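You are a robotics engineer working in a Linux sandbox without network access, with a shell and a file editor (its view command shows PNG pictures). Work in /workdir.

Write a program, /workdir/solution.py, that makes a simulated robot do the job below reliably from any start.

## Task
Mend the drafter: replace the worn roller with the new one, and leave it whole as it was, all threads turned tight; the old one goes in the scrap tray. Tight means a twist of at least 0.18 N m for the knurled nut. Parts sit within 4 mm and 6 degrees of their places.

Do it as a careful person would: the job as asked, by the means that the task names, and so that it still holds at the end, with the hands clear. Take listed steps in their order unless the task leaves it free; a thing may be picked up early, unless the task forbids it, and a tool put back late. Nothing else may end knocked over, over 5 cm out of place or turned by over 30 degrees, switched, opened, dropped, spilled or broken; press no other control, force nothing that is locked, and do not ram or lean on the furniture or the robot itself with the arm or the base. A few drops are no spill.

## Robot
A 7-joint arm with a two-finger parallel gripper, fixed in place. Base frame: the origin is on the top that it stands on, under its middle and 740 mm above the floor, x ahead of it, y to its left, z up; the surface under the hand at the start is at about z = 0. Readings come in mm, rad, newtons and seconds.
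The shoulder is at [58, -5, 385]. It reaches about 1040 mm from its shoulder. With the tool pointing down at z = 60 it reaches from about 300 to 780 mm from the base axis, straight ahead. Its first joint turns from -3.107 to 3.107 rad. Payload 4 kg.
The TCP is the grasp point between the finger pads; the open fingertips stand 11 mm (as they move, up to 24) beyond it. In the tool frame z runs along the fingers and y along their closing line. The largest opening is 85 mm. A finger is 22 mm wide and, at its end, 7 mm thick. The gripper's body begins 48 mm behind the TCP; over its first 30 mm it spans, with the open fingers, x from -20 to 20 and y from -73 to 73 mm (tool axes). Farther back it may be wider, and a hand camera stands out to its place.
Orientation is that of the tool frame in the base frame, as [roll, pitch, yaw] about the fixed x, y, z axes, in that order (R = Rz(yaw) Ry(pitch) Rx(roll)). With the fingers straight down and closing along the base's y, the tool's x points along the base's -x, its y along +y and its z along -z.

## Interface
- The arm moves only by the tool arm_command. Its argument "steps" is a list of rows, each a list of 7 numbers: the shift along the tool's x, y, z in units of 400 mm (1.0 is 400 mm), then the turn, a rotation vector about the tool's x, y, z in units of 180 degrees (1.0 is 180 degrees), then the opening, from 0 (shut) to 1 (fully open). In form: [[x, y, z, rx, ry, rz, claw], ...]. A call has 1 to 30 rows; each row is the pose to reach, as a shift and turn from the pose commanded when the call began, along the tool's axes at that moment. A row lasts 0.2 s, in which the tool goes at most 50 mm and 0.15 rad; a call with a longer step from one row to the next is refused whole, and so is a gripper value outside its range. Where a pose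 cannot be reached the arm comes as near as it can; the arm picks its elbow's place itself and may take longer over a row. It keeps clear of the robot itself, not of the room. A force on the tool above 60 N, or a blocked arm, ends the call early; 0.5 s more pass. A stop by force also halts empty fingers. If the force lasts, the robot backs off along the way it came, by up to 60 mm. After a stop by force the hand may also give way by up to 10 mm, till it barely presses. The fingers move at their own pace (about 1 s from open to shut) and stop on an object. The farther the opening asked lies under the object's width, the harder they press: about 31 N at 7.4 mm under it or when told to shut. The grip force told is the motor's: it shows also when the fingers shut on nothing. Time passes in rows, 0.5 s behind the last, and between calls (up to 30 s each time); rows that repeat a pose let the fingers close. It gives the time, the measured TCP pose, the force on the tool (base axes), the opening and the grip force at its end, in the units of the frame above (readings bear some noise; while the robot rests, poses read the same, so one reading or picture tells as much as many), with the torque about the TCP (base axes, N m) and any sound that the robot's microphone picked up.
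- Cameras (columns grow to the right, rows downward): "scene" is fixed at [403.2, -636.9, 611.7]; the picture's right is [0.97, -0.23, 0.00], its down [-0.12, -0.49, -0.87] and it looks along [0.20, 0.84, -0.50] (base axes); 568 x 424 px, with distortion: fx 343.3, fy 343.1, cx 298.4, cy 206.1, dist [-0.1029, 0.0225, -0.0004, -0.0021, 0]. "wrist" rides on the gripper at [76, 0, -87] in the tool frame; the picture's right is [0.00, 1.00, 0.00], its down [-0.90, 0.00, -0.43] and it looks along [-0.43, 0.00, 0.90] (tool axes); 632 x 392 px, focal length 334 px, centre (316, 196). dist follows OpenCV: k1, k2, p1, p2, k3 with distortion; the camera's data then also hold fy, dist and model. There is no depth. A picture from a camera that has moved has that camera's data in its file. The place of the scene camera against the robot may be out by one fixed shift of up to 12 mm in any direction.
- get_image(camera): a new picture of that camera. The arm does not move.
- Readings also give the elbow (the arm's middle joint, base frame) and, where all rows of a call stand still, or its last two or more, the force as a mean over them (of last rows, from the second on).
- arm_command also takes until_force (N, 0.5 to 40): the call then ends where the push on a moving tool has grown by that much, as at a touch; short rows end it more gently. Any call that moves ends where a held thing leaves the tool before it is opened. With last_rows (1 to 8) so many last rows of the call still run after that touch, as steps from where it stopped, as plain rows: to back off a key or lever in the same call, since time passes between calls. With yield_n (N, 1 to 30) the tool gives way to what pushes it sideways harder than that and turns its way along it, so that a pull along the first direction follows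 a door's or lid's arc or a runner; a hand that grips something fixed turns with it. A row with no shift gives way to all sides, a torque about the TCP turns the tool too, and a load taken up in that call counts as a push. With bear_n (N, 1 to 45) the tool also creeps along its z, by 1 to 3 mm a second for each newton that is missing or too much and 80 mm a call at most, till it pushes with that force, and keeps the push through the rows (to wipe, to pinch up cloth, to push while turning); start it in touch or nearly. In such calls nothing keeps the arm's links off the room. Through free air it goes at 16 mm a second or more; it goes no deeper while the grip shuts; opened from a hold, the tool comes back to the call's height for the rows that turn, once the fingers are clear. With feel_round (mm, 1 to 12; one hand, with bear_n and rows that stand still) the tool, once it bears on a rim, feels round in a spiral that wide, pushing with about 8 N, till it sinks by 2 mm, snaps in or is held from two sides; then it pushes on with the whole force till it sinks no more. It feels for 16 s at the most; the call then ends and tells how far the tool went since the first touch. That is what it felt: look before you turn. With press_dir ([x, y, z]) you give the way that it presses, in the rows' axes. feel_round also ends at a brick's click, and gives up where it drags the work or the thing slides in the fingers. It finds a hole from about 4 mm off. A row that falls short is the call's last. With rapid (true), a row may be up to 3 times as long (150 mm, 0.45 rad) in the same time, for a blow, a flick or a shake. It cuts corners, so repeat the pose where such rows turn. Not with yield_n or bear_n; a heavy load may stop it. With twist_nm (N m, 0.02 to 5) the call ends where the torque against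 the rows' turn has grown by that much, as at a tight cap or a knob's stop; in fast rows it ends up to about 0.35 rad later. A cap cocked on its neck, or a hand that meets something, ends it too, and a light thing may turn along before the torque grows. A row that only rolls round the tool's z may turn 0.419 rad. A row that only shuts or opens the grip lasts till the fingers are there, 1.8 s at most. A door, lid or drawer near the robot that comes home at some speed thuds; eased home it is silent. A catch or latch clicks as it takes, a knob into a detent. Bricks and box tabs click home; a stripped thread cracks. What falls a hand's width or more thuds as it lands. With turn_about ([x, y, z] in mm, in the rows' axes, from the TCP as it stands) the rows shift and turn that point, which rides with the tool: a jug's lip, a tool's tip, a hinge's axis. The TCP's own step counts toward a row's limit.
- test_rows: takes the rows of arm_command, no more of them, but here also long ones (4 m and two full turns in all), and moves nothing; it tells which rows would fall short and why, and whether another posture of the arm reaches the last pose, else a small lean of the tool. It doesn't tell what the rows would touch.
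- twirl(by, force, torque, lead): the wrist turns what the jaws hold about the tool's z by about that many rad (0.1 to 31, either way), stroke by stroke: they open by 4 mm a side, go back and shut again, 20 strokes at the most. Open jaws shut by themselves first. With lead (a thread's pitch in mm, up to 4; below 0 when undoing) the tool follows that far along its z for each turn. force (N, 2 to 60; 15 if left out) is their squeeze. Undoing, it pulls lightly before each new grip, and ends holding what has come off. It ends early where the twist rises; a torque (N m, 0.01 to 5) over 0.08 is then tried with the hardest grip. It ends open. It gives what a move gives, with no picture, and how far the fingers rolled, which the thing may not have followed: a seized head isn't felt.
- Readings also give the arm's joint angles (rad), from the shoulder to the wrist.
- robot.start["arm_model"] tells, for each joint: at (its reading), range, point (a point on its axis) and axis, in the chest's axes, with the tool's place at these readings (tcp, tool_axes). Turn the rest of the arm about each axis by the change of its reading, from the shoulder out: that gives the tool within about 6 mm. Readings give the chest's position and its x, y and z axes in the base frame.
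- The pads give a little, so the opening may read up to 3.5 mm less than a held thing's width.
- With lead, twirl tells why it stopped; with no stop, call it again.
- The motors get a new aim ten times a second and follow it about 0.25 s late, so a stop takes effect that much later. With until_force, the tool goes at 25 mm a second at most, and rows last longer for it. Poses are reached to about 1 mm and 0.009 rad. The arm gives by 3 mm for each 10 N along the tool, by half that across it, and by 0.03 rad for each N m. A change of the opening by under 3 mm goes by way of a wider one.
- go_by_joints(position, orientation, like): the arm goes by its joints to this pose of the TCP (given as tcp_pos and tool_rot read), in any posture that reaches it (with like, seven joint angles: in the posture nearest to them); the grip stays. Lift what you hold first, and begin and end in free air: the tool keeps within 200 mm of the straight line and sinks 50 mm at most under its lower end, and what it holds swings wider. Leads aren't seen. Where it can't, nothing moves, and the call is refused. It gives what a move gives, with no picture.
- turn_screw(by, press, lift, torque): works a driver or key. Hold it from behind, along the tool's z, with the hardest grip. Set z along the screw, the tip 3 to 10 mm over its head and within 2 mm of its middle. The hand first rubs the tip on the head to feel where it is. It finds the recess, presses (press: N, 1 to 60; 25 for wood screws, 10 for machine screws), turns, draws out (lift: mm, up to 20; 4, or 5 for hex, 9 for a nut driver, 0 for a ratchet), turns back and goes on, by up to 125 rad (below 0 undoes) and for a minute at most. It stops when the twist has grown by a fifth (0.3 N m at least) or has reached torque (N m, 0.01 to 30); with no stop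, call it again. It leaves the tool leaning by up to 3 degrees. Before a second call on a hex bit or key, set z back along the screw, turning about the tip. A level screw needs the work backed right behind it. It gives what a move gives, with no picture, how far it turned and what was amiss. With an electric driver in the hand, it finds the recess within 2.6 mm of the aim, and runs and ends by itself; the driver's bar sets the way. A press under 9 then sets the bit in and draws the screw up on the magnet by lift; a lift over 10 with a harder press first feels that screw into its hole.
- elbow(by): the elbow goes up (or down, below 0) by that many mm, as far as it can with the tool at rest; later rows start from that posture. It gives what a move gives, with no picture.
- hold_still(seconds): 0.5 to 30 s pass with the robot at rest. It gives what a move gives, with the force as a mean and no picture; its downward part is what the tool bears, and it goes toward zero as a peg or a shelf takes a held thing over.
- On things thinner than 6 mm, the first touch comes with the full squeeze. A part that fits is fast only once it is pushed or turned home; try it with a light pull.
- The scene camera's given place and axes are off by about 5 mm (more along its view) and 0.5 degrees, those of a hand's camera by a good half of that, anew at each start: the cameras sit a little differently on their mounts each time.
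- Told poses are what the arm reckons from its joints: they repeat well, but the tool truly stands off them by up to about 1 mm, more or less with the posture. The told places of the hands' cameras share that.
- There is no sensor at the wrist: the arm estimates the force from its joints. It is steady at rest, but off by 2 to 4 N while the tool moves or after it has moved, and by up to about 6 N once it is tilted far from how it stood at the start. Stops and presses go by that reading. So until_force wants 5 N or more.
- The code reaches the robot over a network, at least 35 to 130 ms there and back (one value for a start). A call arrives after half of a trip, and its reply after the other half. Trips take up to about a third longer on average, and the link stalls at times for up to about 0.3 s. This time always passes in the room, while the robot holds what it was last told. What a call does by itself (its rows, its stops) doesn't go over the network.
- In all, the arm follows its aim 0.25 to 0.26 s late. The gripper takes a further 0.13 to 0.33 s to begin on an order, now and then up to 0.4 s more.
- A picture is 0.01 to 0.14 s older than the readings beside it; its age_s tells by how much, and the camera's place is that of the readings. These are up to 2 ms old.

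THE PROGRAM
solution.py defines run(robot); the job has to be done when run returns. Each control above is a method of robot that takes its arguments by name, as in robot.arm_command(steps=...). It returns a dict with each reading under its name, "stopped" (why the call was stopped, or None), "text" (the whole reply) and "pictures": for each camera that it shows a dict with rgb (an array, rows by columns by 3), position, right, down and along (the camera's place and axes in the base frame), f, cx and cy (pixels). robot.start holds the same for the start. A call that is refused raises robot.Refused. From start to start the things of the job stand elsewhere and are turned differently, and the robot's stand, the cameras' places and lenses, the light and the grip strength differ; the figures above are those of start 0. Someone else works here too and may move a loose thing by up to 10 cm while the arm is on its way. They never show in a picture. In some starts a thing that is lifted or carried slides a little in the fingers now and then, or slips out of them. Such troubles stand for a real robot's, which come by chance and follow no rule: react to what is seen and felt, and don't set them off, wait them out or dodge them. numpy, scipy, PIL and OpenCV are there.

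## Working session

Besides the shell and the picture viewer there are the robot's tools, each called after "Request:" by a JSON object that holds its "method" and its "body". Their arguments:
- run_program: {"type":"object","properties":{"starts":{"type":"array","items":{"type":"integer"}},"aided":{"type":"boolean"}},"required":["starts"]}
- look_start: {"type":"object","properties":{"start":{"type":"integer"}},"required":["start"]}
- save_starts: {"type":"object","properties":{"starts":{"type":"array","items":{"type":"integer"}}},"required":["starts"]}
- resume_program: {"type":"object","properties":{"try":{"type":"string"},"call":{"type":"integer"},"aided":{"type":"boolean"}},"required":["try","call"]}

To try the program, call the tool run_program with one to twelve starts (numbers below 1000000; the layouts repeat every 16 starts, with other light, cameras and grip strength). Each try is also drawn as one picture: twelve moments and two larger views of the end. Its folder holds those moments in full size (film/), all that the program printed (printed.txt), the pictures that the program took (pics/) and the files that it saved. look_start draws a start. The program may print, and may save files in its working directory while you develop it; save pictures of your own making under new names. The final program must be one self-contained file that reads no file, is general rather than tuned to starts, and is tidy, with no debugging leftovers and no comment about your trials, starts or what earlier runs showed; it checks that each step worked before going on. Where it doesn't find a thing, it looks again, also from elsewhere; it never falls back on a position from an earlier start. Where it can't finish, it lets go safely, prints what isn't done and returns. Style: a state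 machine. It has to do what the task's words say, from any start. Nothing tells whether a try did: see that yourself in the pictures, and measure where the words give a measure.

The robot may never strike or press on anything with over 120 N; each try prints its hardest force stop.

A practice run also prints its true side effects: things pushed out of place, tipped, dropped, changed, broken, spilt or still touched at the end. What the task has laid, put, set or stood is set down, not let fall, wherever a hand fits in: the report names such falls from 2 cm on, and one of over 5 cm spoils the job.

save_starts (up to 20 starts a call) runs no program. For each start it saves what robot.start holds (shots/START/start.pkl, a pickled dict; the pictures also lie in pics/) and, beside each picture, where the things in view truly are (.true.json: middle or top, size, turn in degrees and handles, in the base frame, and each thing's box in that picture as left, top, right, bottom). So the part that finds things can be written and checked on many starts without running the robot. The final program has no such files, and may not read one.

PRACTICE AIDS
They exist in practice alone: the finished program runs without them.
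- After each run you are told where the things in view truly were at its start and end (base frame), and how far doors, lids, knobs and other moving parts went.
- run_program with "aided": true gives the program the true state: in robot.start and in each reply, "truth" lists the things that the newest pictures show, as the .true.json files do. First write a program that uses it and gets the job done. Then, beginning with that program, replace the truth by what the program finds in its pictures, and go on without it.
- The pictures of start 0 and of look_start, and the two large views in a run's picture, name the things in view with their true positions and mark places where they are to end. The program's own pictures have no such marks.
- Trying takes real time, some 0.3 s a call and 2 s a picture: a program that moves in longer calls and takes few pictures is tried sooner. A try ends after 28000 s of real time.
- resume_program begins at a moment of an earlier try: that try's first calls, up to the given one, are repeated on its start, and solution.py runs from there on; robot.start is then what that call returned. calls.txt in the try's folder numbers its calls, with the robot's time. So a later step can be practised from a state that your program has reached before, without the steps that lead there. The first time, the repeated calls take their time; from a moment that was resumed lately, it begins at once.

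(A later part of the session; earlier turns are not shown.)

View /workdir/pics/m_scene0.png

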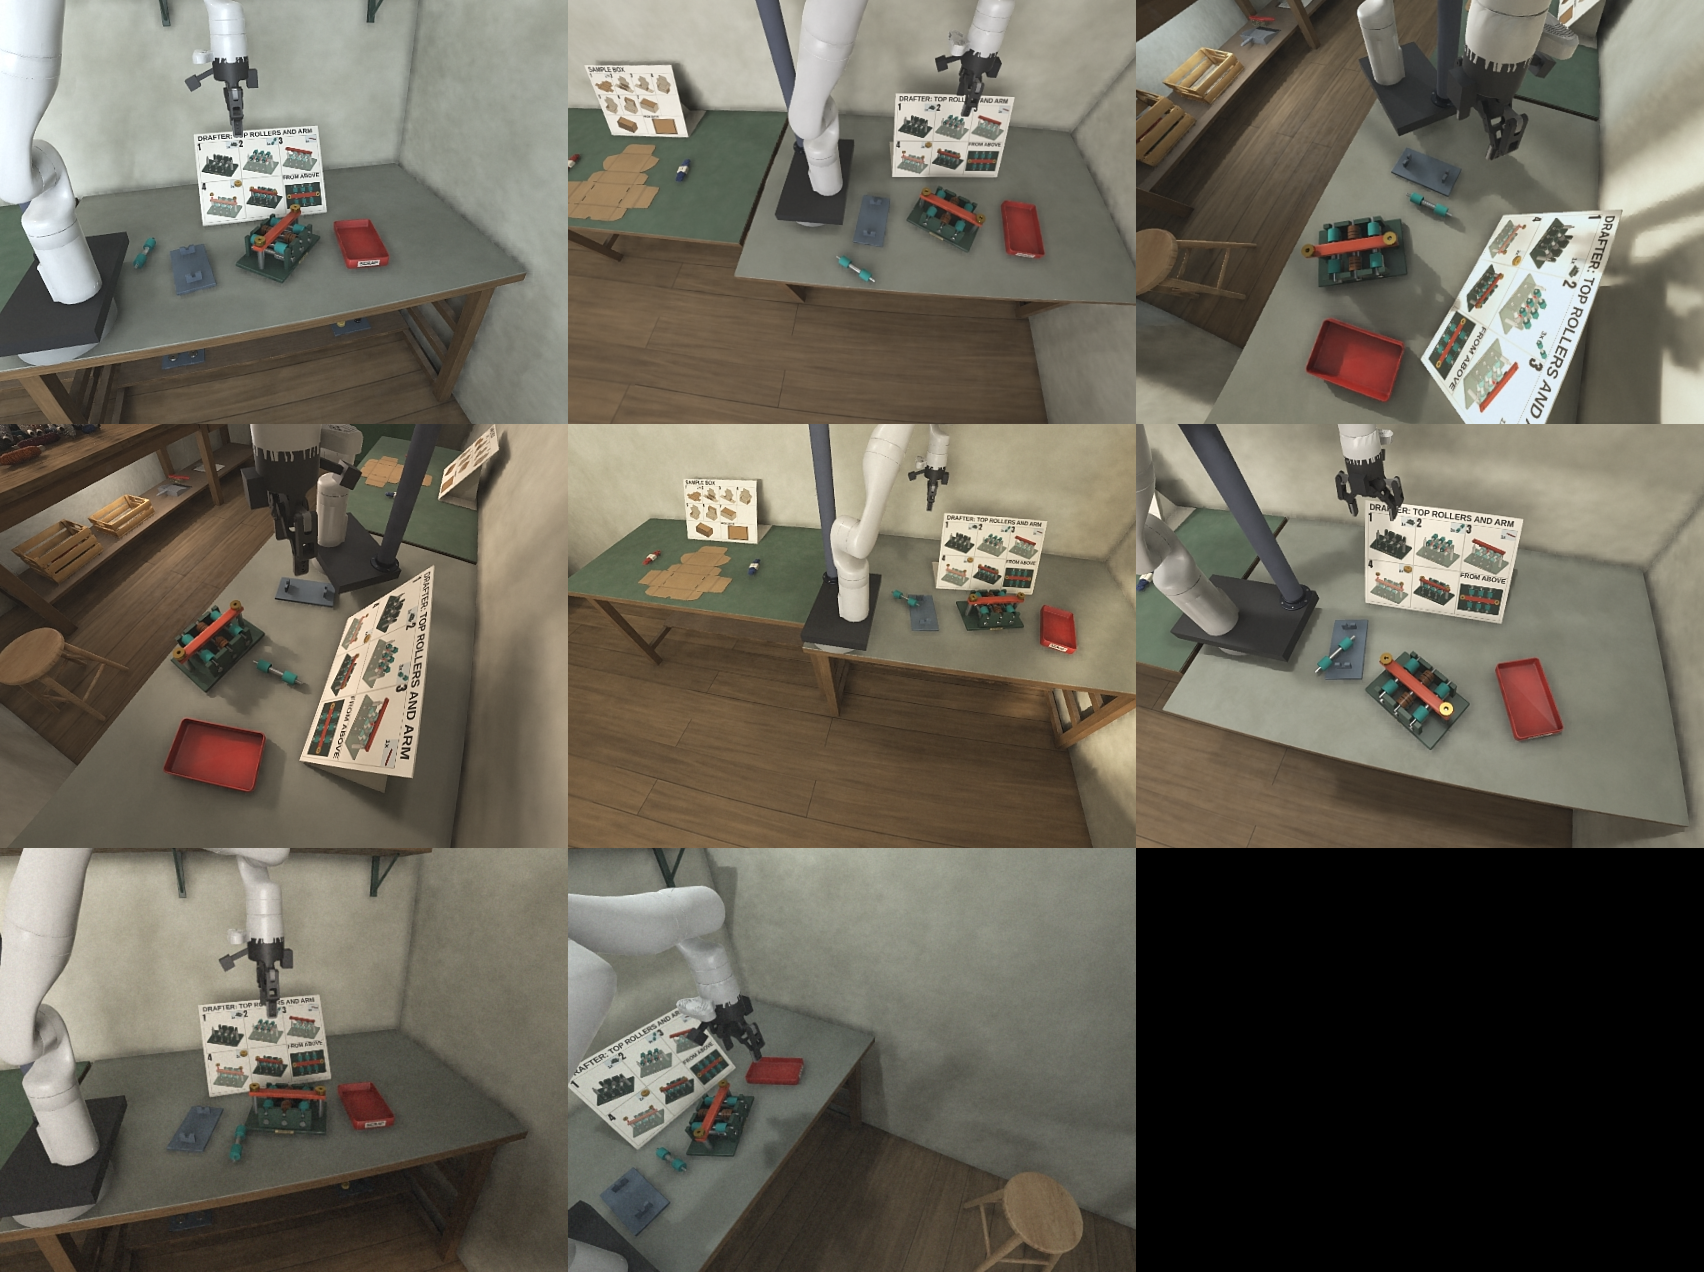

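View /workdir/pics/m_wrist0.png

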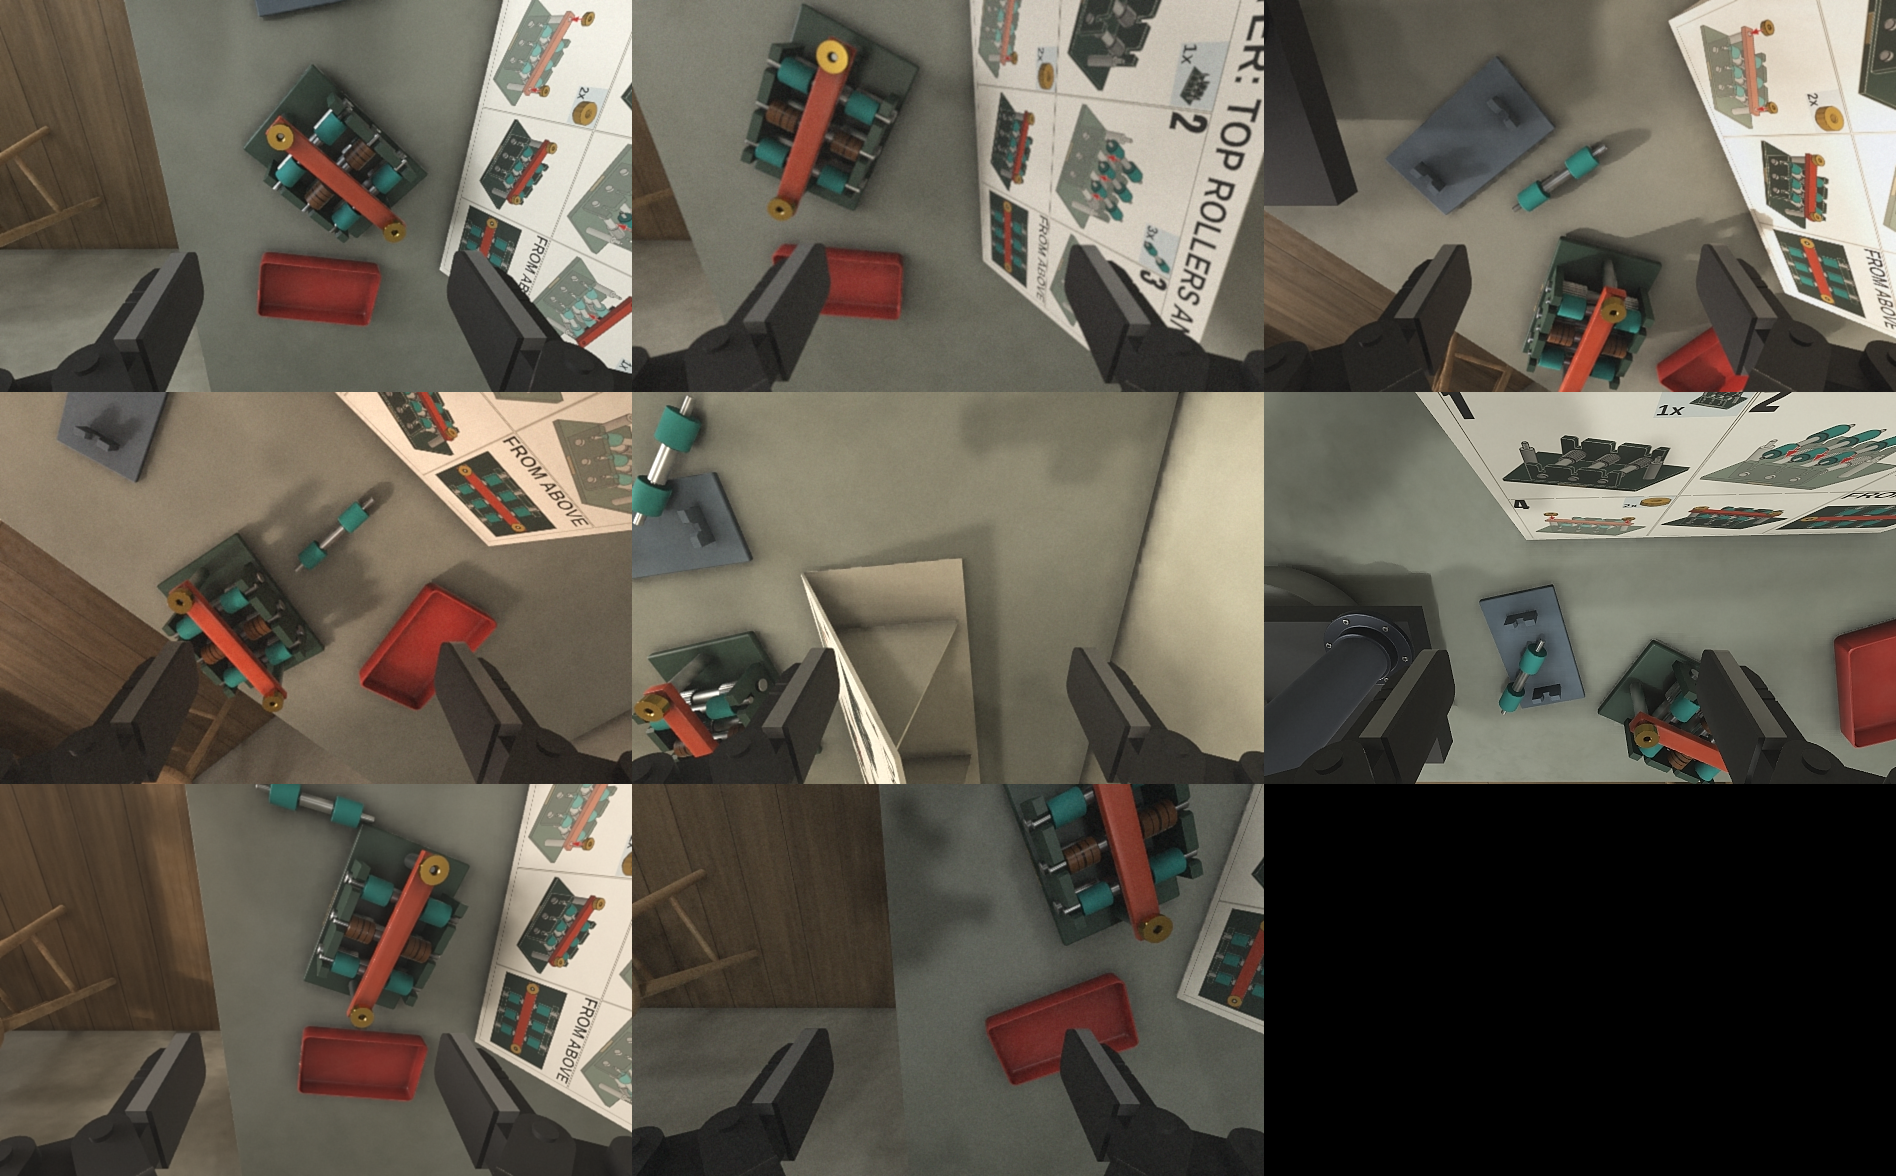

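View /workdir/pics/m_scene1.png

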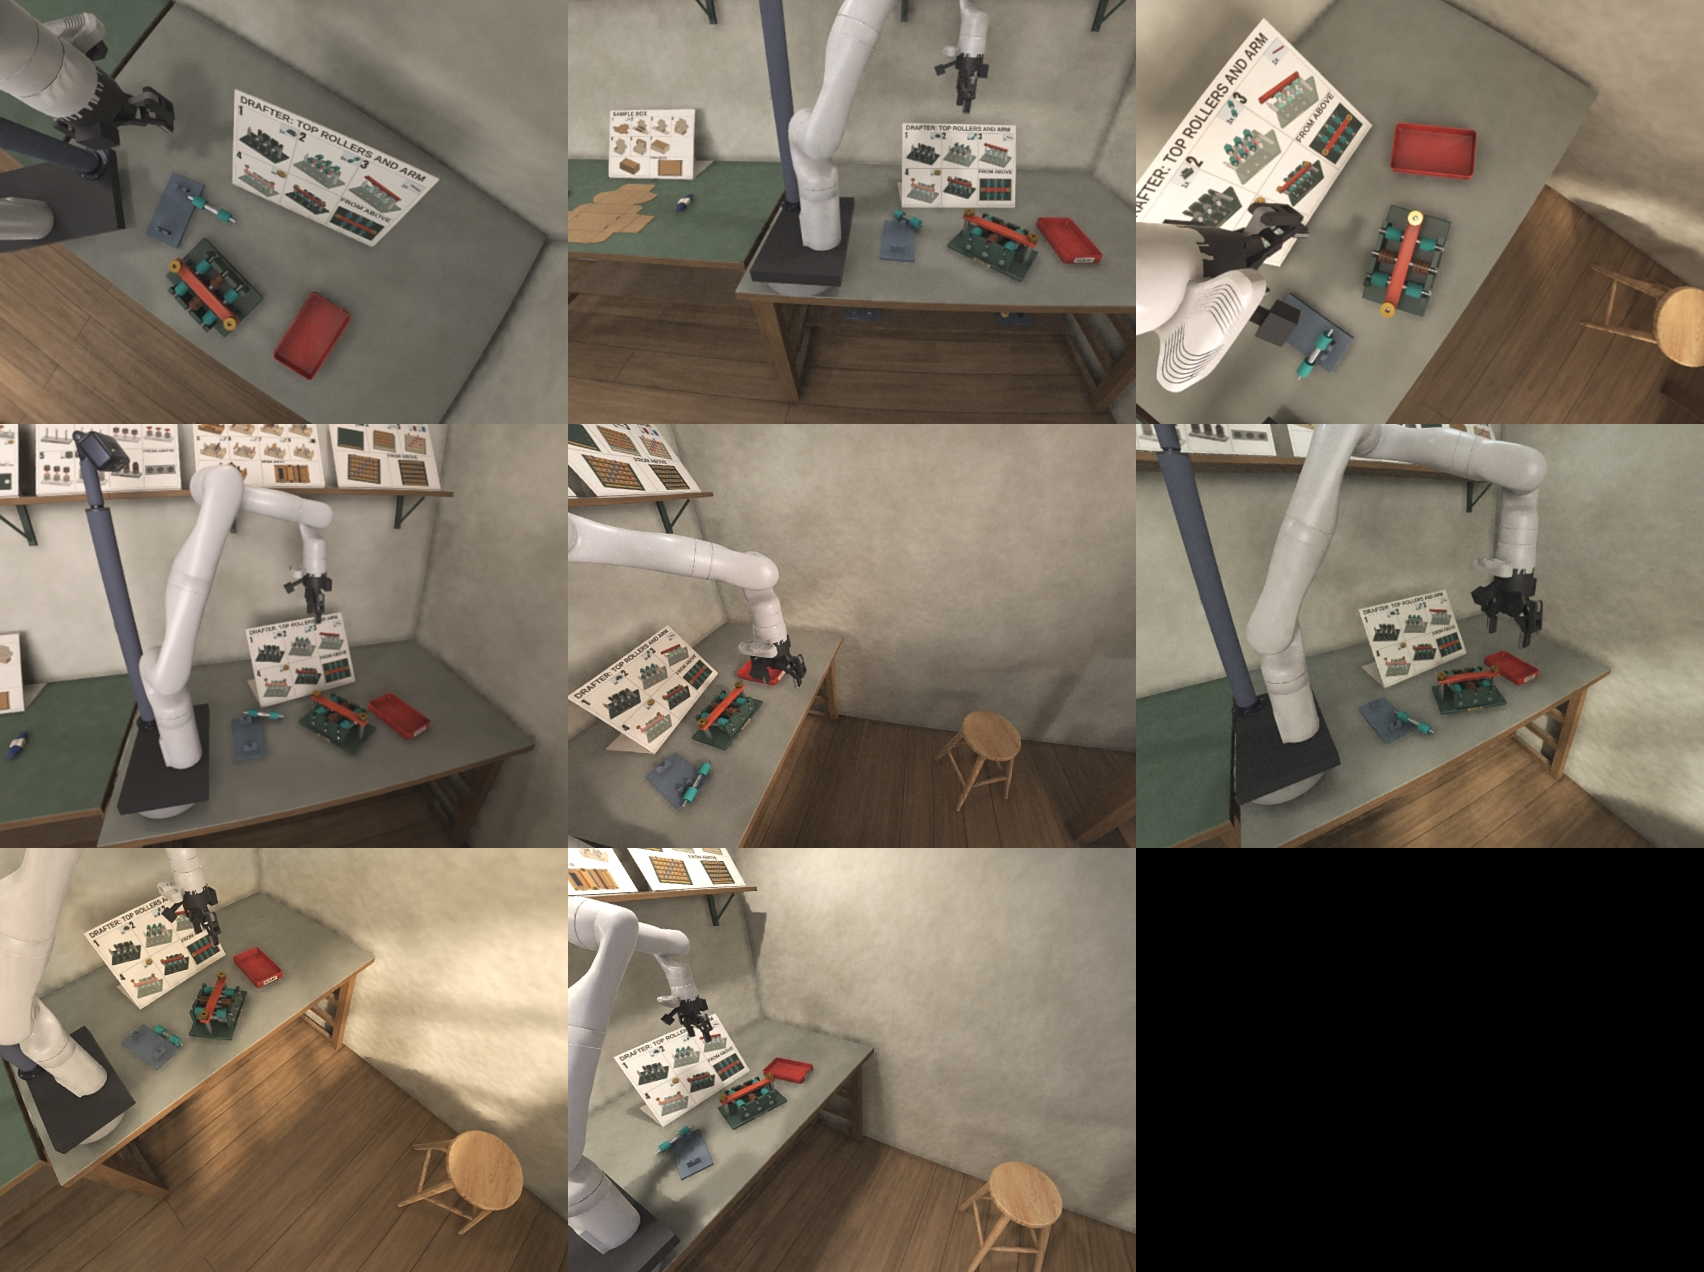

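View /workdir/pics/m_wrist1.png

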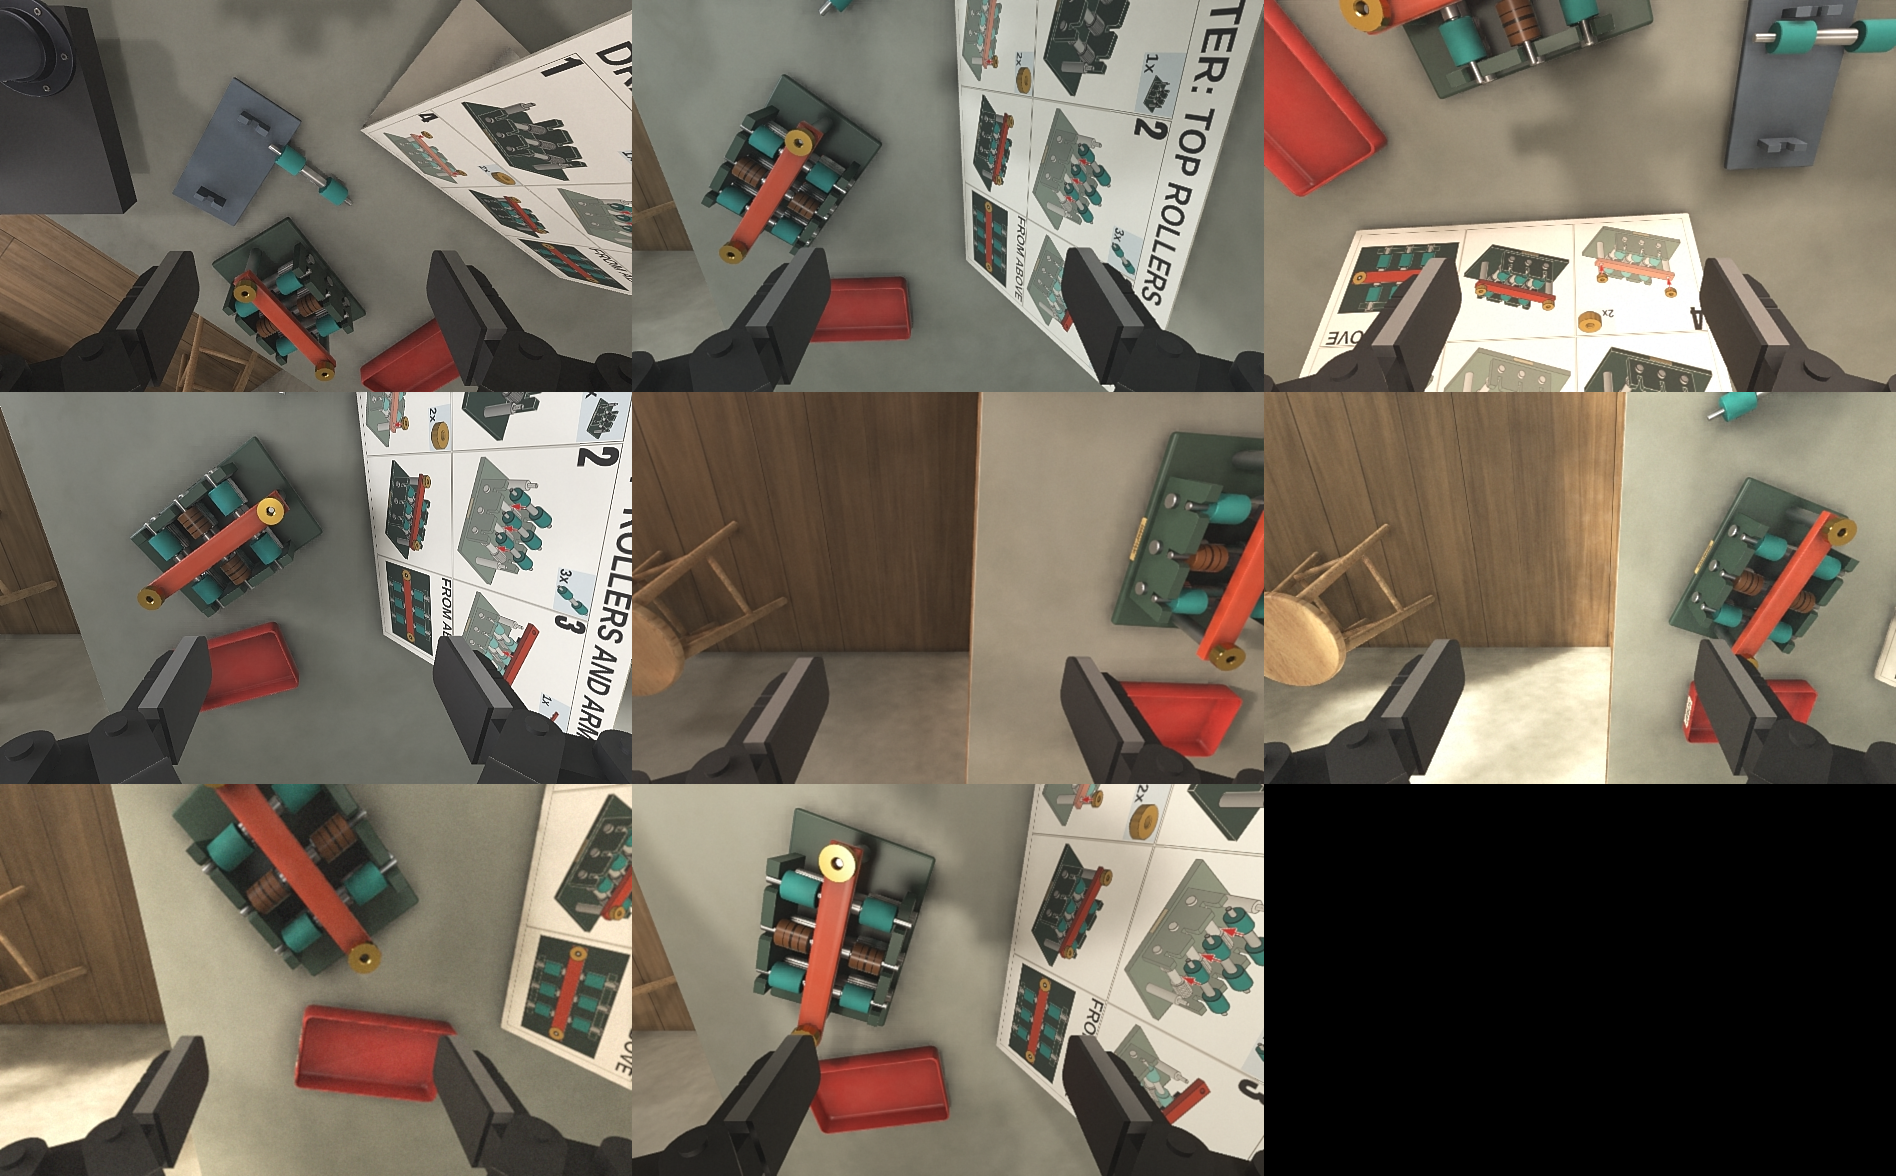

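```bash
cd /workdir; python3 -c "
import pickle,json
for i in range(16):
    s=pickle.load(open(f'shots/{i}/start.pkl','rb'))
    print('==',i,s['tcp_pos'],s['tool_rot'],s['joint angles'],s['chest position'],s['chest axes'][0], s['pictures']['scene']['position'], s['pictures']['wrist']['f'], s['pictures']['wrist'].get('dist'))
    T={}
    for c in ['scene','wrist']:
        for t in json.load(open(f'shots/{i}/pics/000_{c}.true.json'))['things']:
            T[(t['name'],tuple(t.get('centre',t.get('top'))))]=t
    for (n,c),t in T.items():
        if n in ('weighting arm','knurled nut') : continue
        if n=='roller' and abs(c[2]-62)<2: continue
        print('   ',n,c,t['yaw'],t.get('tilt'),t.get('foot_top_z'), t['size'] if i<2 else '')
"
```

```text
== 0 [440.5, 132.5, 389.7] [-3.142, 0.0, 3.14] [-0.4, 0.433, -1.07, 1.602, 0.387, 1.339, 2.419] [0.0, 0.1, 385.0] [1.0, -0.0004, 0.0] [ 403.2 -636.9  611.7] 334.4 None
    drafter stand (533.0, 159.0, 49.0) 48.0 0 [0.0, 97.0] [230.0, 152.0, 97.0]
    roller (149.0, 231.0, 14.0) -13.0 34 [-5.0, 33.0] [28.0, 144.0, 28.0]
    worn roller (533.0, 159.0, 62.0) 48.0 0 [48.0, 76.0] [28.0, 144.0, 28.0]
    draft scrap (766.0, 129.0, 4.0) -8.0 None None [114.0, 194.0]
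    spare roller board (282.0, 145.0, 17.0) 9.0 0 [0.0, 33.0] [100.0, 190.0, 33.0]
    drafter leaflet (527.0, 444.0, 133.0) -2.0 0 [0.0, 265.0] [420.0, 193.0, 265.0]
== 1 [435.5, 106.9, 367.0] [-3.141, 0.001, 3.14] [-0.389, 0.363, -0.904, 1.695, 0.302, 1.229, 2.555] [-0.0, 0.0, 384.6] [1.0, -0.0004, 0.0] [ 219.3 -491.8  766.3] 334.4 None
    drafter stand (464.0, -47.0, 49.0) -27.0 0 [0.0, 97.0] [230.0, 152.0, 97.0]
    roller (171.0, -248.0, 14.0) -119.0 4 [-1.0, 29.0] [28.0, 144.0, 28.0]
    worn roller (464.0, -47.0, 62.0) -27.0 0 [48.0, 76.0] [28.0, 144.0, 28.0]
    draft scrap (731.0, -68.0, 4.0) -5.0 None None [114.0, 194.0]
    drafter leaflet (475.0, 243.0, 133.0) 5.0 0 [0.0, 265.0] [420.0, 193.0, 265.0]
== 2 [47.4, 457.2, 306.3] [3.141, 0.0, -3.141] [1.499, 0.45, -0.141, 1.616, 0.07, 1.079, 1.484] [-0.1, 0.1, 384.8] [1.0, 0.0002, 0.0] [217.4 644.9 605. ] 334.4 None
    drafter stand (348.0, 465.0, 49.0) -18.0 0 [0.0, 97.0] 
    roller (129.0, 428.0, 14.0) -144.0 0 [0.0, 28.0] 
    worn roller (348.0, 465.0, 62.0) -18.0 0 [48.0, 76.0] 
    draft scrap (446.0, 692.0, 4.0) 47.0 None None 
    spare roller board (86.0, 322.0, 17.0) 38.0 0 [0.0, 33.0] 
    drafter leaflet (87.0, 738.0, 133.0) 31.0 0 [0.0, 265.0] 
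== 3 [302.3, 346.8, 370.4] [-3.142, 0.0, -3.141] [0.904, 0.309, -0.073, 1.607, 0.023, 1.227, 2.161] [-0.1, 0.1, 384.9] [1.0, 0.0002, 0.0] [397.1 641.6 606.7] 334.4 None
    drafter stand (492.0, 235.0, 49.0) 33.0 0 [0.0, 97.0] 
    roller (359.0, 368.0, 14.0) 44.0 0 [0.0, 28.0] 
    worn roller (492.0, 235.0, 62.0) 33.0 0 [48.0, 76.0] 
    draft scrap (544.0, 515.0, 4.0) 61.0 None None 
    drafter leaflet (165.0, 489.0, 133.0) 50.0 0 [0.0, 265.0] 
    spare roller board (183.0, 117.0, 17.0) 59.0 0 [0.0, 33.0] 
== 4 [271.9, 471.1, 286.4] [3.142, 0.002, 3.141] [1.07, 0.597, -0.127, 1.433, 0.08, 1.117, 1.93] [0.0, 0.0, 384.9] [1.0, -0.0004, 0.0] [ 218.3 -640.   767.7] 334.4 None
    drafter stand (557.0, 171.0, 49.0) 14.0 0 [0.0, 97.0] 
    roller (223.0, 187.0, 20.0) -125.0 7 [-2.0, 42.0] 
    worn roller (557.0, 171.0, 62.0) 14.0 0 [48.0, 76.0] 
    draft scrap (814.0, 134.0, 4.0) -14.0 None None 
    drafter leaflet (548.0, 409.0, 133.0) 5.0 0 [0.0, 265.0] 
    spare roller board (296.0, 138.0, 17.0) 9.0 0 [0.0, 33.0] 
== 5 [-187.9, 389.0, 311.9] [-3.142, 0.0, 3.14] [1.62, 0.586, -0.827, 1.576, 0.456, 1.182, 0.6] [-0.0, 0.0, 384.7] [1.0, -0.0002, 0.0] [391.8 648.3 766.4] 334.4 None
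    drafter stand (120.0, 553.0, 49.0) 60.0 0 [0.0, 97.0] 
    roller (51.0, 309.0, 23.0) -117.0 0 [9.0, 37.0] 
    worn roller (120.0, 553.0, 62.0) 60.0 0 [48.0, 76.0] 
    draft scrap (68.0, 831.0, 4.0) 111.0 None None 
    drafter leaflet (-245.0, 534.0, 133.0) 91.0 0 [0.0, 265.0] 
    spare roller board (19.0, 328.0, 17.0) 103.0 0 [0.0, 33.0] 
== 6 [509.1, 54.3, 376.2] [3.141, 0.002, 3.14] [-0.471, 0.536, -0.96, 1.477, 0.443, 1.356, 2.625] [0.1, 0.2, 384.9] [1.0, -0.0004, 0.0] [ 403.5 -636.4  612.7] 334.4 None
    drafter stand (567.0, 143.0, 49.0) -20.0 0 [0.0, 97.0] 
    roller (415.0, 54.0, 14.0) -15.0 42 [-6.0, 34.0] 
    worn roller (567.0, 143.0, 62.0) -20.0 0 [48.0, 76.0] 
    draft scrap (804.0, 127.0, 4.0) -6.0 None None 
    spare roller board (307.0, 152.0, 17.0) -19.0 0 [0.0, 33.0] 
== 7 [539.7, -24.5, 348.6] [-3.138, 0.003, -3.14] [-0.696, 0.775, -1.264, 1.436, 0.742, 1.456, 2.583] [0.0, -0.1, 384.9] [1.0, -0.0004, 0.0] [ 230.3 -494.8  769.1] 334.4 None
    drafter stand (480.0, 148.0, 49.0) 27.0 0 [0.0, 97.0] 
    roller (310.0, 187.0, 14.0) 180.0 0 [0.0, 28.0] 
    worn roller (480.0, 148.0, 62.0) 27.0 0 [48.0, 76.0] 
    draft scrap (749.0, 143.0, 4.0) 24.0 None None 
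    scrap tray (749.0, 143.0, 16.0) 24.0 0 [0.0, 32.0] 
== 8 [13.0, 437.4, 353.6] [3.142, 0.0, -3.142] [1.607, 0.361, -0.094, 1.587, 0.037, 1.194, 1.431] [0.1, 0.1, 384.8] [1.0, 0.0002, 0.0] [218.6 650.3 764. ] 334.4 None
    drafter stand (315.0, 399.0, 49.0) 34.0 0 [0.0, 97.0] 
    roller (108.0, 434.0, 18.0) 140.0 5 [-2.0, 39.0] 
    worn roller (315.0, 399.0, 62.0) 34.0 0 [48.0, 76.0] 
    draft scrap (486.0, 631.0, 4.0) -134.0 None None 
    spare roller board (88.0, 326.0, 17.0) 56.0 0 [0.0, 33.0] 
    drafter leaflet (93.0, 724.0, 133.0) 54.0 0 [0.0, 265.0] 
== 9 [440.9, 317.5, 373.0] [3.141, 0.0, 3.14] [0.6, 0.478, -0.15, 1.342, 0.07, 1.325, 2.391] [0.1, -0.2, 384.7] [1.0, -0.0004, 0.0] [ 219.2 -636.9  611.1] 334.4 None
    drafter stand (544.0, 97.0, 49.0) -38.0 0 [0.0, 97.0] 
    roller (295.0, 227.0, 20.0) -159.0 72 [-6.0, 46.0] 
    worn roller (544.0, 97.0, 62.0) -38.0 0 [48.0, 76.0] 
    draft scrap (799.0, 148.0, 4.0) 2.0 None None 
    drafter leaflet (485.0, 432.0, 133.0) 3.0 0 [0.0, 265.0] 
    spare roller board (262.0, 134.0, 17.0) -4.0 0 [0.0, 33.0] 
== 10 [197.3, -506.5, 288.9] [-3.14, 0.0, 3.142] [-1.229, 0.604, 0.136, 1.405, -0.084, 1.136, -1.765] [-0.1, -0.1, 384.8] [1.0, 0.0004, 0.0] [  51.2 -651.9  604.1] 334.4 None
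    drafter stand (74.0, -568.0, 49.0) -72.0 0 [0.0, 97.0] 
    roller (123.0, -271.0, 23.0) -179.0 0 [9.0, 37.0] 
    worn roller (74.0, -568.0, 62.0) -72.0 0 [48.0, 76.0] 
    draft scrap (172.0, -820.0, 4.0) -61.0 None None 
    drafter leaflet (429.0, -576.0, 133.0) -87.0 0 [0.0, 265.0] 
    spare roller board (165.0, -292.0, 17.0) -87.0 0 [0.0, 33.0] 
    scrap tray (172.0, -820.0, 16.0) -61.0 0 [0.0, 32.0] 
== 11 [489.4, 237.2, 377.6] [-3.142, 0.002, 3.14] [0.532, 0.454, 0.047, 1.36, -0.021, 1.326, 2.656] [0.1, -0.1, 384.8] [1.0, -0.0004, 0.0] [ 223.3 -636.5  772.7] 334.4 None
    drafter stand (546.0, 109.0, 49.0) -55.0 0 [0.0, 97.0] 
    roller (304.0, 213.0, 20.0) 76.0 7 [-2.0, 42.0] 
    worn roller (546.0, 109.0, 62.0) -55.0 0 [48.0, 76.0] 
    draft scrap (776.0, 95.0, 4.0) 18.0 None None 
    drafter leaflet (492.0, 404.0, 133.0) 10.0 0 [0.0, 265.0] 
== 12 [508.9, -190.3, 301.1] [-3.142, 0.0, -3.142] [-0.002, 0.564, 0.642, 1.539, -0.358, 1.159, -2.428] [0.2, -0.0, 384.6] [1.0, -0.0004, 0.0] [  63.1 -497.6  771.5] 334.4 None
    drafter stand (550.0, 110.0, 49.0) -4.0 0 [0.0, 97.0] 
    roller (310.0, 49.0, 23.0) 99.0 0 [9.0, 37.0] 
    worn roller (550.0, 110.0, 62.0) -4.0 0 [48.0, 76.0] 
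    draft scrap (822.0, 123.0, 4.0) -2.0 None None 
== 13 [478.1, -258.5, 361.5] [3.141, 0.0, 3.14] [-0.264, 0.487, 0.471, 1.403, -0.222, 1.304, -2.396] [-0.1, 0.1, 384.8] [1.0, -0.0004, 0.0] [  57.7 -638.   613.2] 334.4 None
    drafter stand (590.0, -14.0, 49.0) -20.0 0 [0.0, 97.0] 
    roller (359.0, -46.0, 20.0) 27.0 7 [-2.0, 42.0] 
    worn roller (590.0, -14.0, 62.0) -20.0 0 [48.0, 76.0] 
    draft scrap (846.0, 28.0, 4.0) 0.0 None None 
== 14 [540.9, 50.3, 293.7] [3.141, 0.0, -3.141] [-0.468, 0.737, -1.018, 1.525, 0.648, 1.246, 2.498] [0.0, -0.1, 384.9] [1.0, -0.0004, 0.0] [ 225.9 -643.9  766.5] 334.4 None
    drafter stand (501.0, 34.0, 49.0) 38.0 0 [0.0, 97.0] 
    roller (311.0, 68.0, 14.0) -168.0 0 [0.0, 28.0] 
    worn roller (501.0, 34.0, 62.0) 38.0 0 [48.0, 76.0] 
    draft scrap (752.0, 126.0, 4.0) -8.0 None None 
    scrap tray (752.0, 126.0, 16.0) -8.0 0 [0.0, 32.0] 
    drafter leaflet (498.0, 377.0, 133.0) 5.0 0 [0.0, 265.0] 
    spare roller board (243.0, 81.0, 17.0) 12.0 0 [0.0, 33.0] 
== 15 [549.6, 247.9, 312.3] [3.142, 0.0, -3.142] [0.206, 0.696, -0.501, 1.243, 0.328, 1.281, 2.44] [0.2, -0.1, 384.5] [1.0, -0.0004, 0.0] [  61.8 -644.1  771.2] 334.4 None
    drafter stand (598.0, 129.0, 49.0) -19.0 0 [0.0, 97.0] 
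    roller (327.0, 230.0, 20.0) 82.0 7 [-2.0, 42.0] 
    worn roller (598.0, 129.0, 62.0) -19.0 0 [48.0, 76.0] 
    draft scrap (841.0, 147.0, 4.0) 9.0 None None 
    drafter leaflet (562.0, 428.0, 133.0) -3.0 0 [0.0, 265.0] 
    spare roller board (325.0, 144.0, 17.0) -24.0 0 [0.0, 33.0] 
    scrap tray (841.0, 147.0, 16.0) 9.0 0 [0.0, 32.0] 
```

```bash
mkdir -p /workdir/dev; cd /workdir; cat > dev/base.py <<'EOF'
import numpy as np, cv2, pickle, time
from scipy.spatial.transform import Rotation as Rot

def rpy(v): return Rot.from_euler('xyz', v).as_matrix()
def down(yaw):
    """tool down; tool -x along heading yaw"""
    c, s = np.cos(yaw), np.sin(yaw)
    return np.array([[-c, -s, 0], [-s, c, 0], [0, 0, -1.]])
def Rv(v): return Rot.from_rotvec(v).as_matrix()
CAM = np.array([76, 0, -87.])
class Arm:
    def __init__(s, robot):
        s.r = robot; s.last = robot.start; s.claw = min(1, robot.start['grip_width']/85); s.log=[]
    @property
    def p(s): return np.array(s.last['tcp_pos'], float)
    @property
    def R(s): return rpy(s.last['tool_rot'])
    def rows(s, p, R, claw, step=45, turn=0.14, hold=0):
        d = s.R.T @ (np.array(p, float) - s.p); w = Rot.from_matrix(s.R.T @ R).as_rotvec()
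        n = max(1, int(np.ceil(np.linalg.norm(d)/step)), int(np.ceil(np.linalg.norm(w)/turn)))
        rows = [list(d*k/n/400) + list(w*k/n/np.pi) + [claw] for k in range(1, n+1)]
        return [[float(x) for x in r] for r in rows + [rows[-1]]*hold]
    def move(s, p=None, R=None, claw=None, step=45, turn=0.14, hold=0, **kw):
        if p is None: p = s.p
        if R is None: R = s.R
        if claw is not None: s.claw = claw
        while True:
            rows = s.rows(p, R, s.claw, step, turn, hold)
            s.last = s.r.arm_command(steps=rows[:30], **kw)
            s.say('move')
            if len(rows) <= 30 or s.last['stopped']: break
        return s.last
    def call(s, name, **kw):
        s.last = getattr(s.r, name)(**kw); print(name, kw, '\n', s.last['text']); return s.last
    def say(s, tag):
        l = s.last
        print(tag, l['t'], l['tcp_pos'], l['tool_rot'], 'F', l['wrist_force'], 'M', l['moment'], 'w', l['grip_width'], l['grip_force'], l['stopped'], 'q', l['joint angles'], list(l.get('pictures', {})))
    def pic(s, tag=None, cam='wrist'):
        r = s.r.get_image(camera=cam)
        s.log.append(dict(tag=tag, pic=r['pictures'][cam], state={k: v for k, v in s.last.items() if k != 'pictures'}, truth=r.get('truth')))
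        return r
    def dump(s): pickle.dump(s.log, open('log.pkl', 'wb'))
    def look(s, target, yaw, dist, tilt=0):
        R = down(yaw) @ Rv([0, tilt, 0])
        al = R @ np.array([-0.43, 0, 0.903])
        return s.move(np.array(target) - al*dist - R @ CAM, R)
def find(robot, name):
    return [t for t in robot.start['truth'] if t['name'] == name]
EOF
cat dev/base.py > solution.py; cat >> solution.py <<'EOF'
def run(robot):
    a = Arm(robot)
    print(robot.start['truth']); print([x for x in dir(robot) if not x.startswith('_')])
    st = find(robot, 'drafter stand')[0]; c = np.array(st['centre']); y = np.radians(st['yaw'])
    a.look([c[0], c[1], 60], y, 260, 0); print(a.last['text']); print(a.last.keys())
    r = a.pic('a'); print(r['text'], r.keys())
    a.look([c[0], c[1], 60], y, 220, 0.44); a.pic('b')
    a.look([c[0], c[1], 60], y+np.pi/2, 220, 0.44); a.pic('c')
    a.look([c[0], c[1], 60], y+np.pi/2, 220, -0.3); a.pic('d')
    a.move(a.p+[0,0,100])
    lf = np.array(find(robot, 'drafter leaflet')[0]['centre'])
    a.look(lf+[0,-20,0], np.pi/2, 330, -0.4); a.pic('e')
    a.look(lf+[-100,-20,50], np.pi/2, 200, -0.4); a.pic('e')
    a.look(lf+[100,-20,50], np.pi/2, 200, -0.4); a.pic('e')
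    a.dump()
EOF
```

```text
(no output)
```

Request:
{"method": "run_program", "body": {"starts": [0], "aided": true}}

```text
start 0: the program ran to its end; ended at 12 s after 15 calls; force stops 0; side effects: none; picture: runs/002_start0/film.png
truly, at the start (base frame, mm): drafter stand middle [533.0, 159.0, 49.0], turned 48.0 degrees; roller middle [499.0, 122.0, 62.0], turned 48.0 degrees; roller middle [149.0, 231.0, 14.0], turned -13.0 degrees; roller middle [566.0, 196.0, 62.0], turned 48.0 degrees; weighting arm middle [533.0, 159.0, 80.0], turned 48.0 degrees; knurled nut middle [470.0, 89.0, 98.0], turned 48.0 degrees; knurled nut middle [596.0, 229.0, 98.0], turned 48.0 degrees; worn roller middle [533.0, 159.0, 62.0], turned 48.0 degrees; draft scrap top [766.0, 129.0, 4.0], turned -8.0 degrees; spare roller board middle [282.0, 145.0, 17.0], turned 9.0 degrees; drafter leaflet middle [527.0, 444.0, 133.0], turned -2.0 degrees
truly, at the end (base frame, mm): drafter stand middle [533.0, 159.0, 49.0], turned 48.0 degrees; roller middle [499.0, 122.0, 62.0], turned 48.0 degrees; roller middle [149.0, 231.0, 14.0], turned -13.0 degrees; roller middle [566.0, 196.0, 62.0], turned 48.0 degrees; weighting arm middle [533.0, 159.0, 80.0], turned 48.0 degrees; knurled nut middle [470.0, 89.0, 98.0], turned 48.0 degrees; knurled nut middle [596.0, 229.0, 98.0], turned 48.0 degrees; worn roller middle [533.0, 159.0, 62.0], turned 48.0 degrees; draft scrap top [766.0, 129.0, 4.0], turned -8.0 degrees; drafter leaflet middle [527.0, 444.0, 133.0], turned -2.0 degrees; spare roller board middle [282.0, 145.0, 17.0], turned 9.0 degrees
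lt': 0, 'foot_top_z': [48.0, 76.0]}, {'name': 'draft scrap', 'top': [766.0, 129.0, 4.0], 'size': [114.0, 194.0], 'yaw': -8.0}, {'name': 'spare roller board', 'centre': [282.0, 145.0, 17.0], 'size': [100.0, 190.0, 33.0], 'yaw': 9.0, 'tilt': 0, 'foot_top_z': [0.0, 33.0]}, {'name': 'drafter leaflet', 'centre': [527.0, 444.0, 133.0], 'size': [420.0, 193.0, 265.0], 'yaw': -2.0, 'tilt': 0, 'foot_top_z': [0.0, 265.0]}]
['Refused', 'start']
move 1.9 [509.1, 132.7, 207.6] [-3.142, 0.0, -2.301] F [-0.3, 0.6, 0.8] M [-0.22, -0.17, 0.0] w 85.1 0.1 None q [-0.307, 0.869, -1.03, 1.696, 0.836, 1.082, 2.988] []
t: 1.9
tcp_pos: [509.1, 132.7, 207.6]
tool_rot: [-3.142, 0.0, -2.301]
wrist_force: [-0.3, 0.6, 0.8]
moment: [-0.22, -0.17, 0.0]
grip_width: 85.1
grip_force: 0.1
joint angles: [-0.307, 0.869, -1.03, 1.696, 0.836, 1.082, 2.988]
elbow: [360.0, -104.1, 661.0]
joints allow a turn about the tool's z of: [6.283, -0.349]
chest position: [0.0, 0.1, 385.0]
chest axes: [[1.0, 0.0, 0.0], [0.0, 1.0, 0.0], [0.0, 0.0, 1.0]]
dict_keys(['stopped', 'text', 't', 'tcp_pos', 'tool_rot', 'wrist_force', 'moment', 'grip_width', 'grip_force', 'joint angles', 'elbow', "joints allow a turn about the tool's z of", 'chest position', 'chest axes', 'truth', 'pictures'])
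taken dict_keys(['stopped', 'text', 'taken', 'truth', 'pictures'])
move 3.5 [554.1, 181.7, 169.8] [-3.14, -0.44, -2.307] F [-0.4, 0.3, -1.0] M [-0.23, 0.14, 0.0] w 85.1 0.0 None q [0.105, 1.265, -1.033, 0.965, 0.965, 1.777, 3.06] []
move 5.1 [544.1, 180.8, 168.7] [-3.135, -0.436, -2.06] F [-1.5, -0.5, -1.0] M [-0.11, -0.16, -0.09] w 85.1 0.0 None q [0.052, 1.48, -1.574, 1.105, 1.464, 2.051, 3.06] []
move 6.0 [542.9, 181.1, 168.5] [-3.138, -0.424, -2.041] F [-1.1, -0.5, -1.1] M [-0.23, -0.22, 0.14] w 85.1 0.0 None q [0.042, 1.48, -1.58, 1.129, 1.463, 2.04, 3.063] []
move 7.2 [540.6, 180.7, 201.9] [-3.128, -0.421, -2.054] F [-0.8, 0.3, -1.5] M [-0.24, -0.03, 0.11] w 85.1 0.1 None q [0.042, 1.408, -1.56, 1.124, 1.398, 2.051, 3.056] []
move 8.2 [536.2, 202.4, 222.8] [3.121, -0.243, -1.949] F [-0.3, -0.2, 0.2] M [-0.06, 0.0, -0.02] w 85.1 0.0 None q [-0.017, 1.449, -1.782, 1.255, 1.477, 2.051, 3.06] []
move 10.2 [425.5, 378.0, 265.1] [-3.136, 0.398, -1.571] F [0.6, -0.7, 1.2] M [-0.15, 0.2, -0.01] w 85.1 0.0 None q [-0.052, 1.429, -1.908, 1.731, 1.438, 1.485, 2.985] []
move 11.9 [457.2, 376.8, 263.2] [3.136, 0.396, -1.576] F [1.1, -1.2, 0.5] M [-0.02, 0.23, 0.12] w 85.1 0.0 None q [0.017, 1.592, -2.112, 1.639, 1.583, 1.717, 3.063] []
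```

```bash
cd /workdir; ls -R runs/002_start0 | head -60; cat runs/002_start0/calls.txt; cat > dev/mont.py <<'EOF'
import sys,glob
from PIL import Image
def mont(files,out,cols=3,scale=1):
    ims=[Image.open(f).convert('RGB') for f in files]
    ims=[i.resize((int(i.size[0]*scale),int(i.size[1]*scale)),Image.BICUBIC) for i in ims]
    w=max(i.size[0] for i in ims);h=max(i.size[1] for i in ims)
    M=Image.new('RGB',(w*cols,h*((len(ims)+cols-1)//cols)))
    for k,i in enumerate(ims): M.paste(i,((k%cols)*w,(k//cols)*h))
    M.save(out)
if __name__=='__main__':
    mont(sys.argv[4:],sys.argv[1],int(sys.argv[2]),float(sys.argv[3]))
EOF
python3 dev/mont.py pics/a.png 2 1.5 runs/002_start0/pics/*wrist.png
```

```text
runs/002_start0:
calls.txt
film
film.png
log.pkl
pics
printed.txt
solution.py

runs/002_start0/film:
00_0s.png
01_0s.png
02_5s.png
03_5s.png
04_5s.png
05_5s.png
06_10s.png
07_10s.png
08_10s.png
09_10s.png
10_12s.png
11_12s.png

runs/002_start0/pics:
000_scene.json
000_scene.png
000_wrist.json
000_wrist.png
002_wrist.json
002_wrist.png
004_wrist.json
004_wrist.png
007_wrist.json
007_wrist.png
009_wrist.json
009_wrist.png
012_wrist.json
012_wrist.png
015_wrist.json
015_wrist.png
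017_wrist.json
017_wrist.png
1 1.9 s arm_command
2 2.0 s get_image
3 3.5 s arm_command
4 3.6 s get_image
5 5.1 s arm_command
6 5.2 s get_image
7 6.0 s arm_command
8 6.2 s get_image
9 7.2 s arm_command
10 8.2 s arm_command
11 8.4 s get_image
12 10.2 s arm_command
13 10.3 s get_image
14 11.9 s arm_command
15 12.0 s get_image
```

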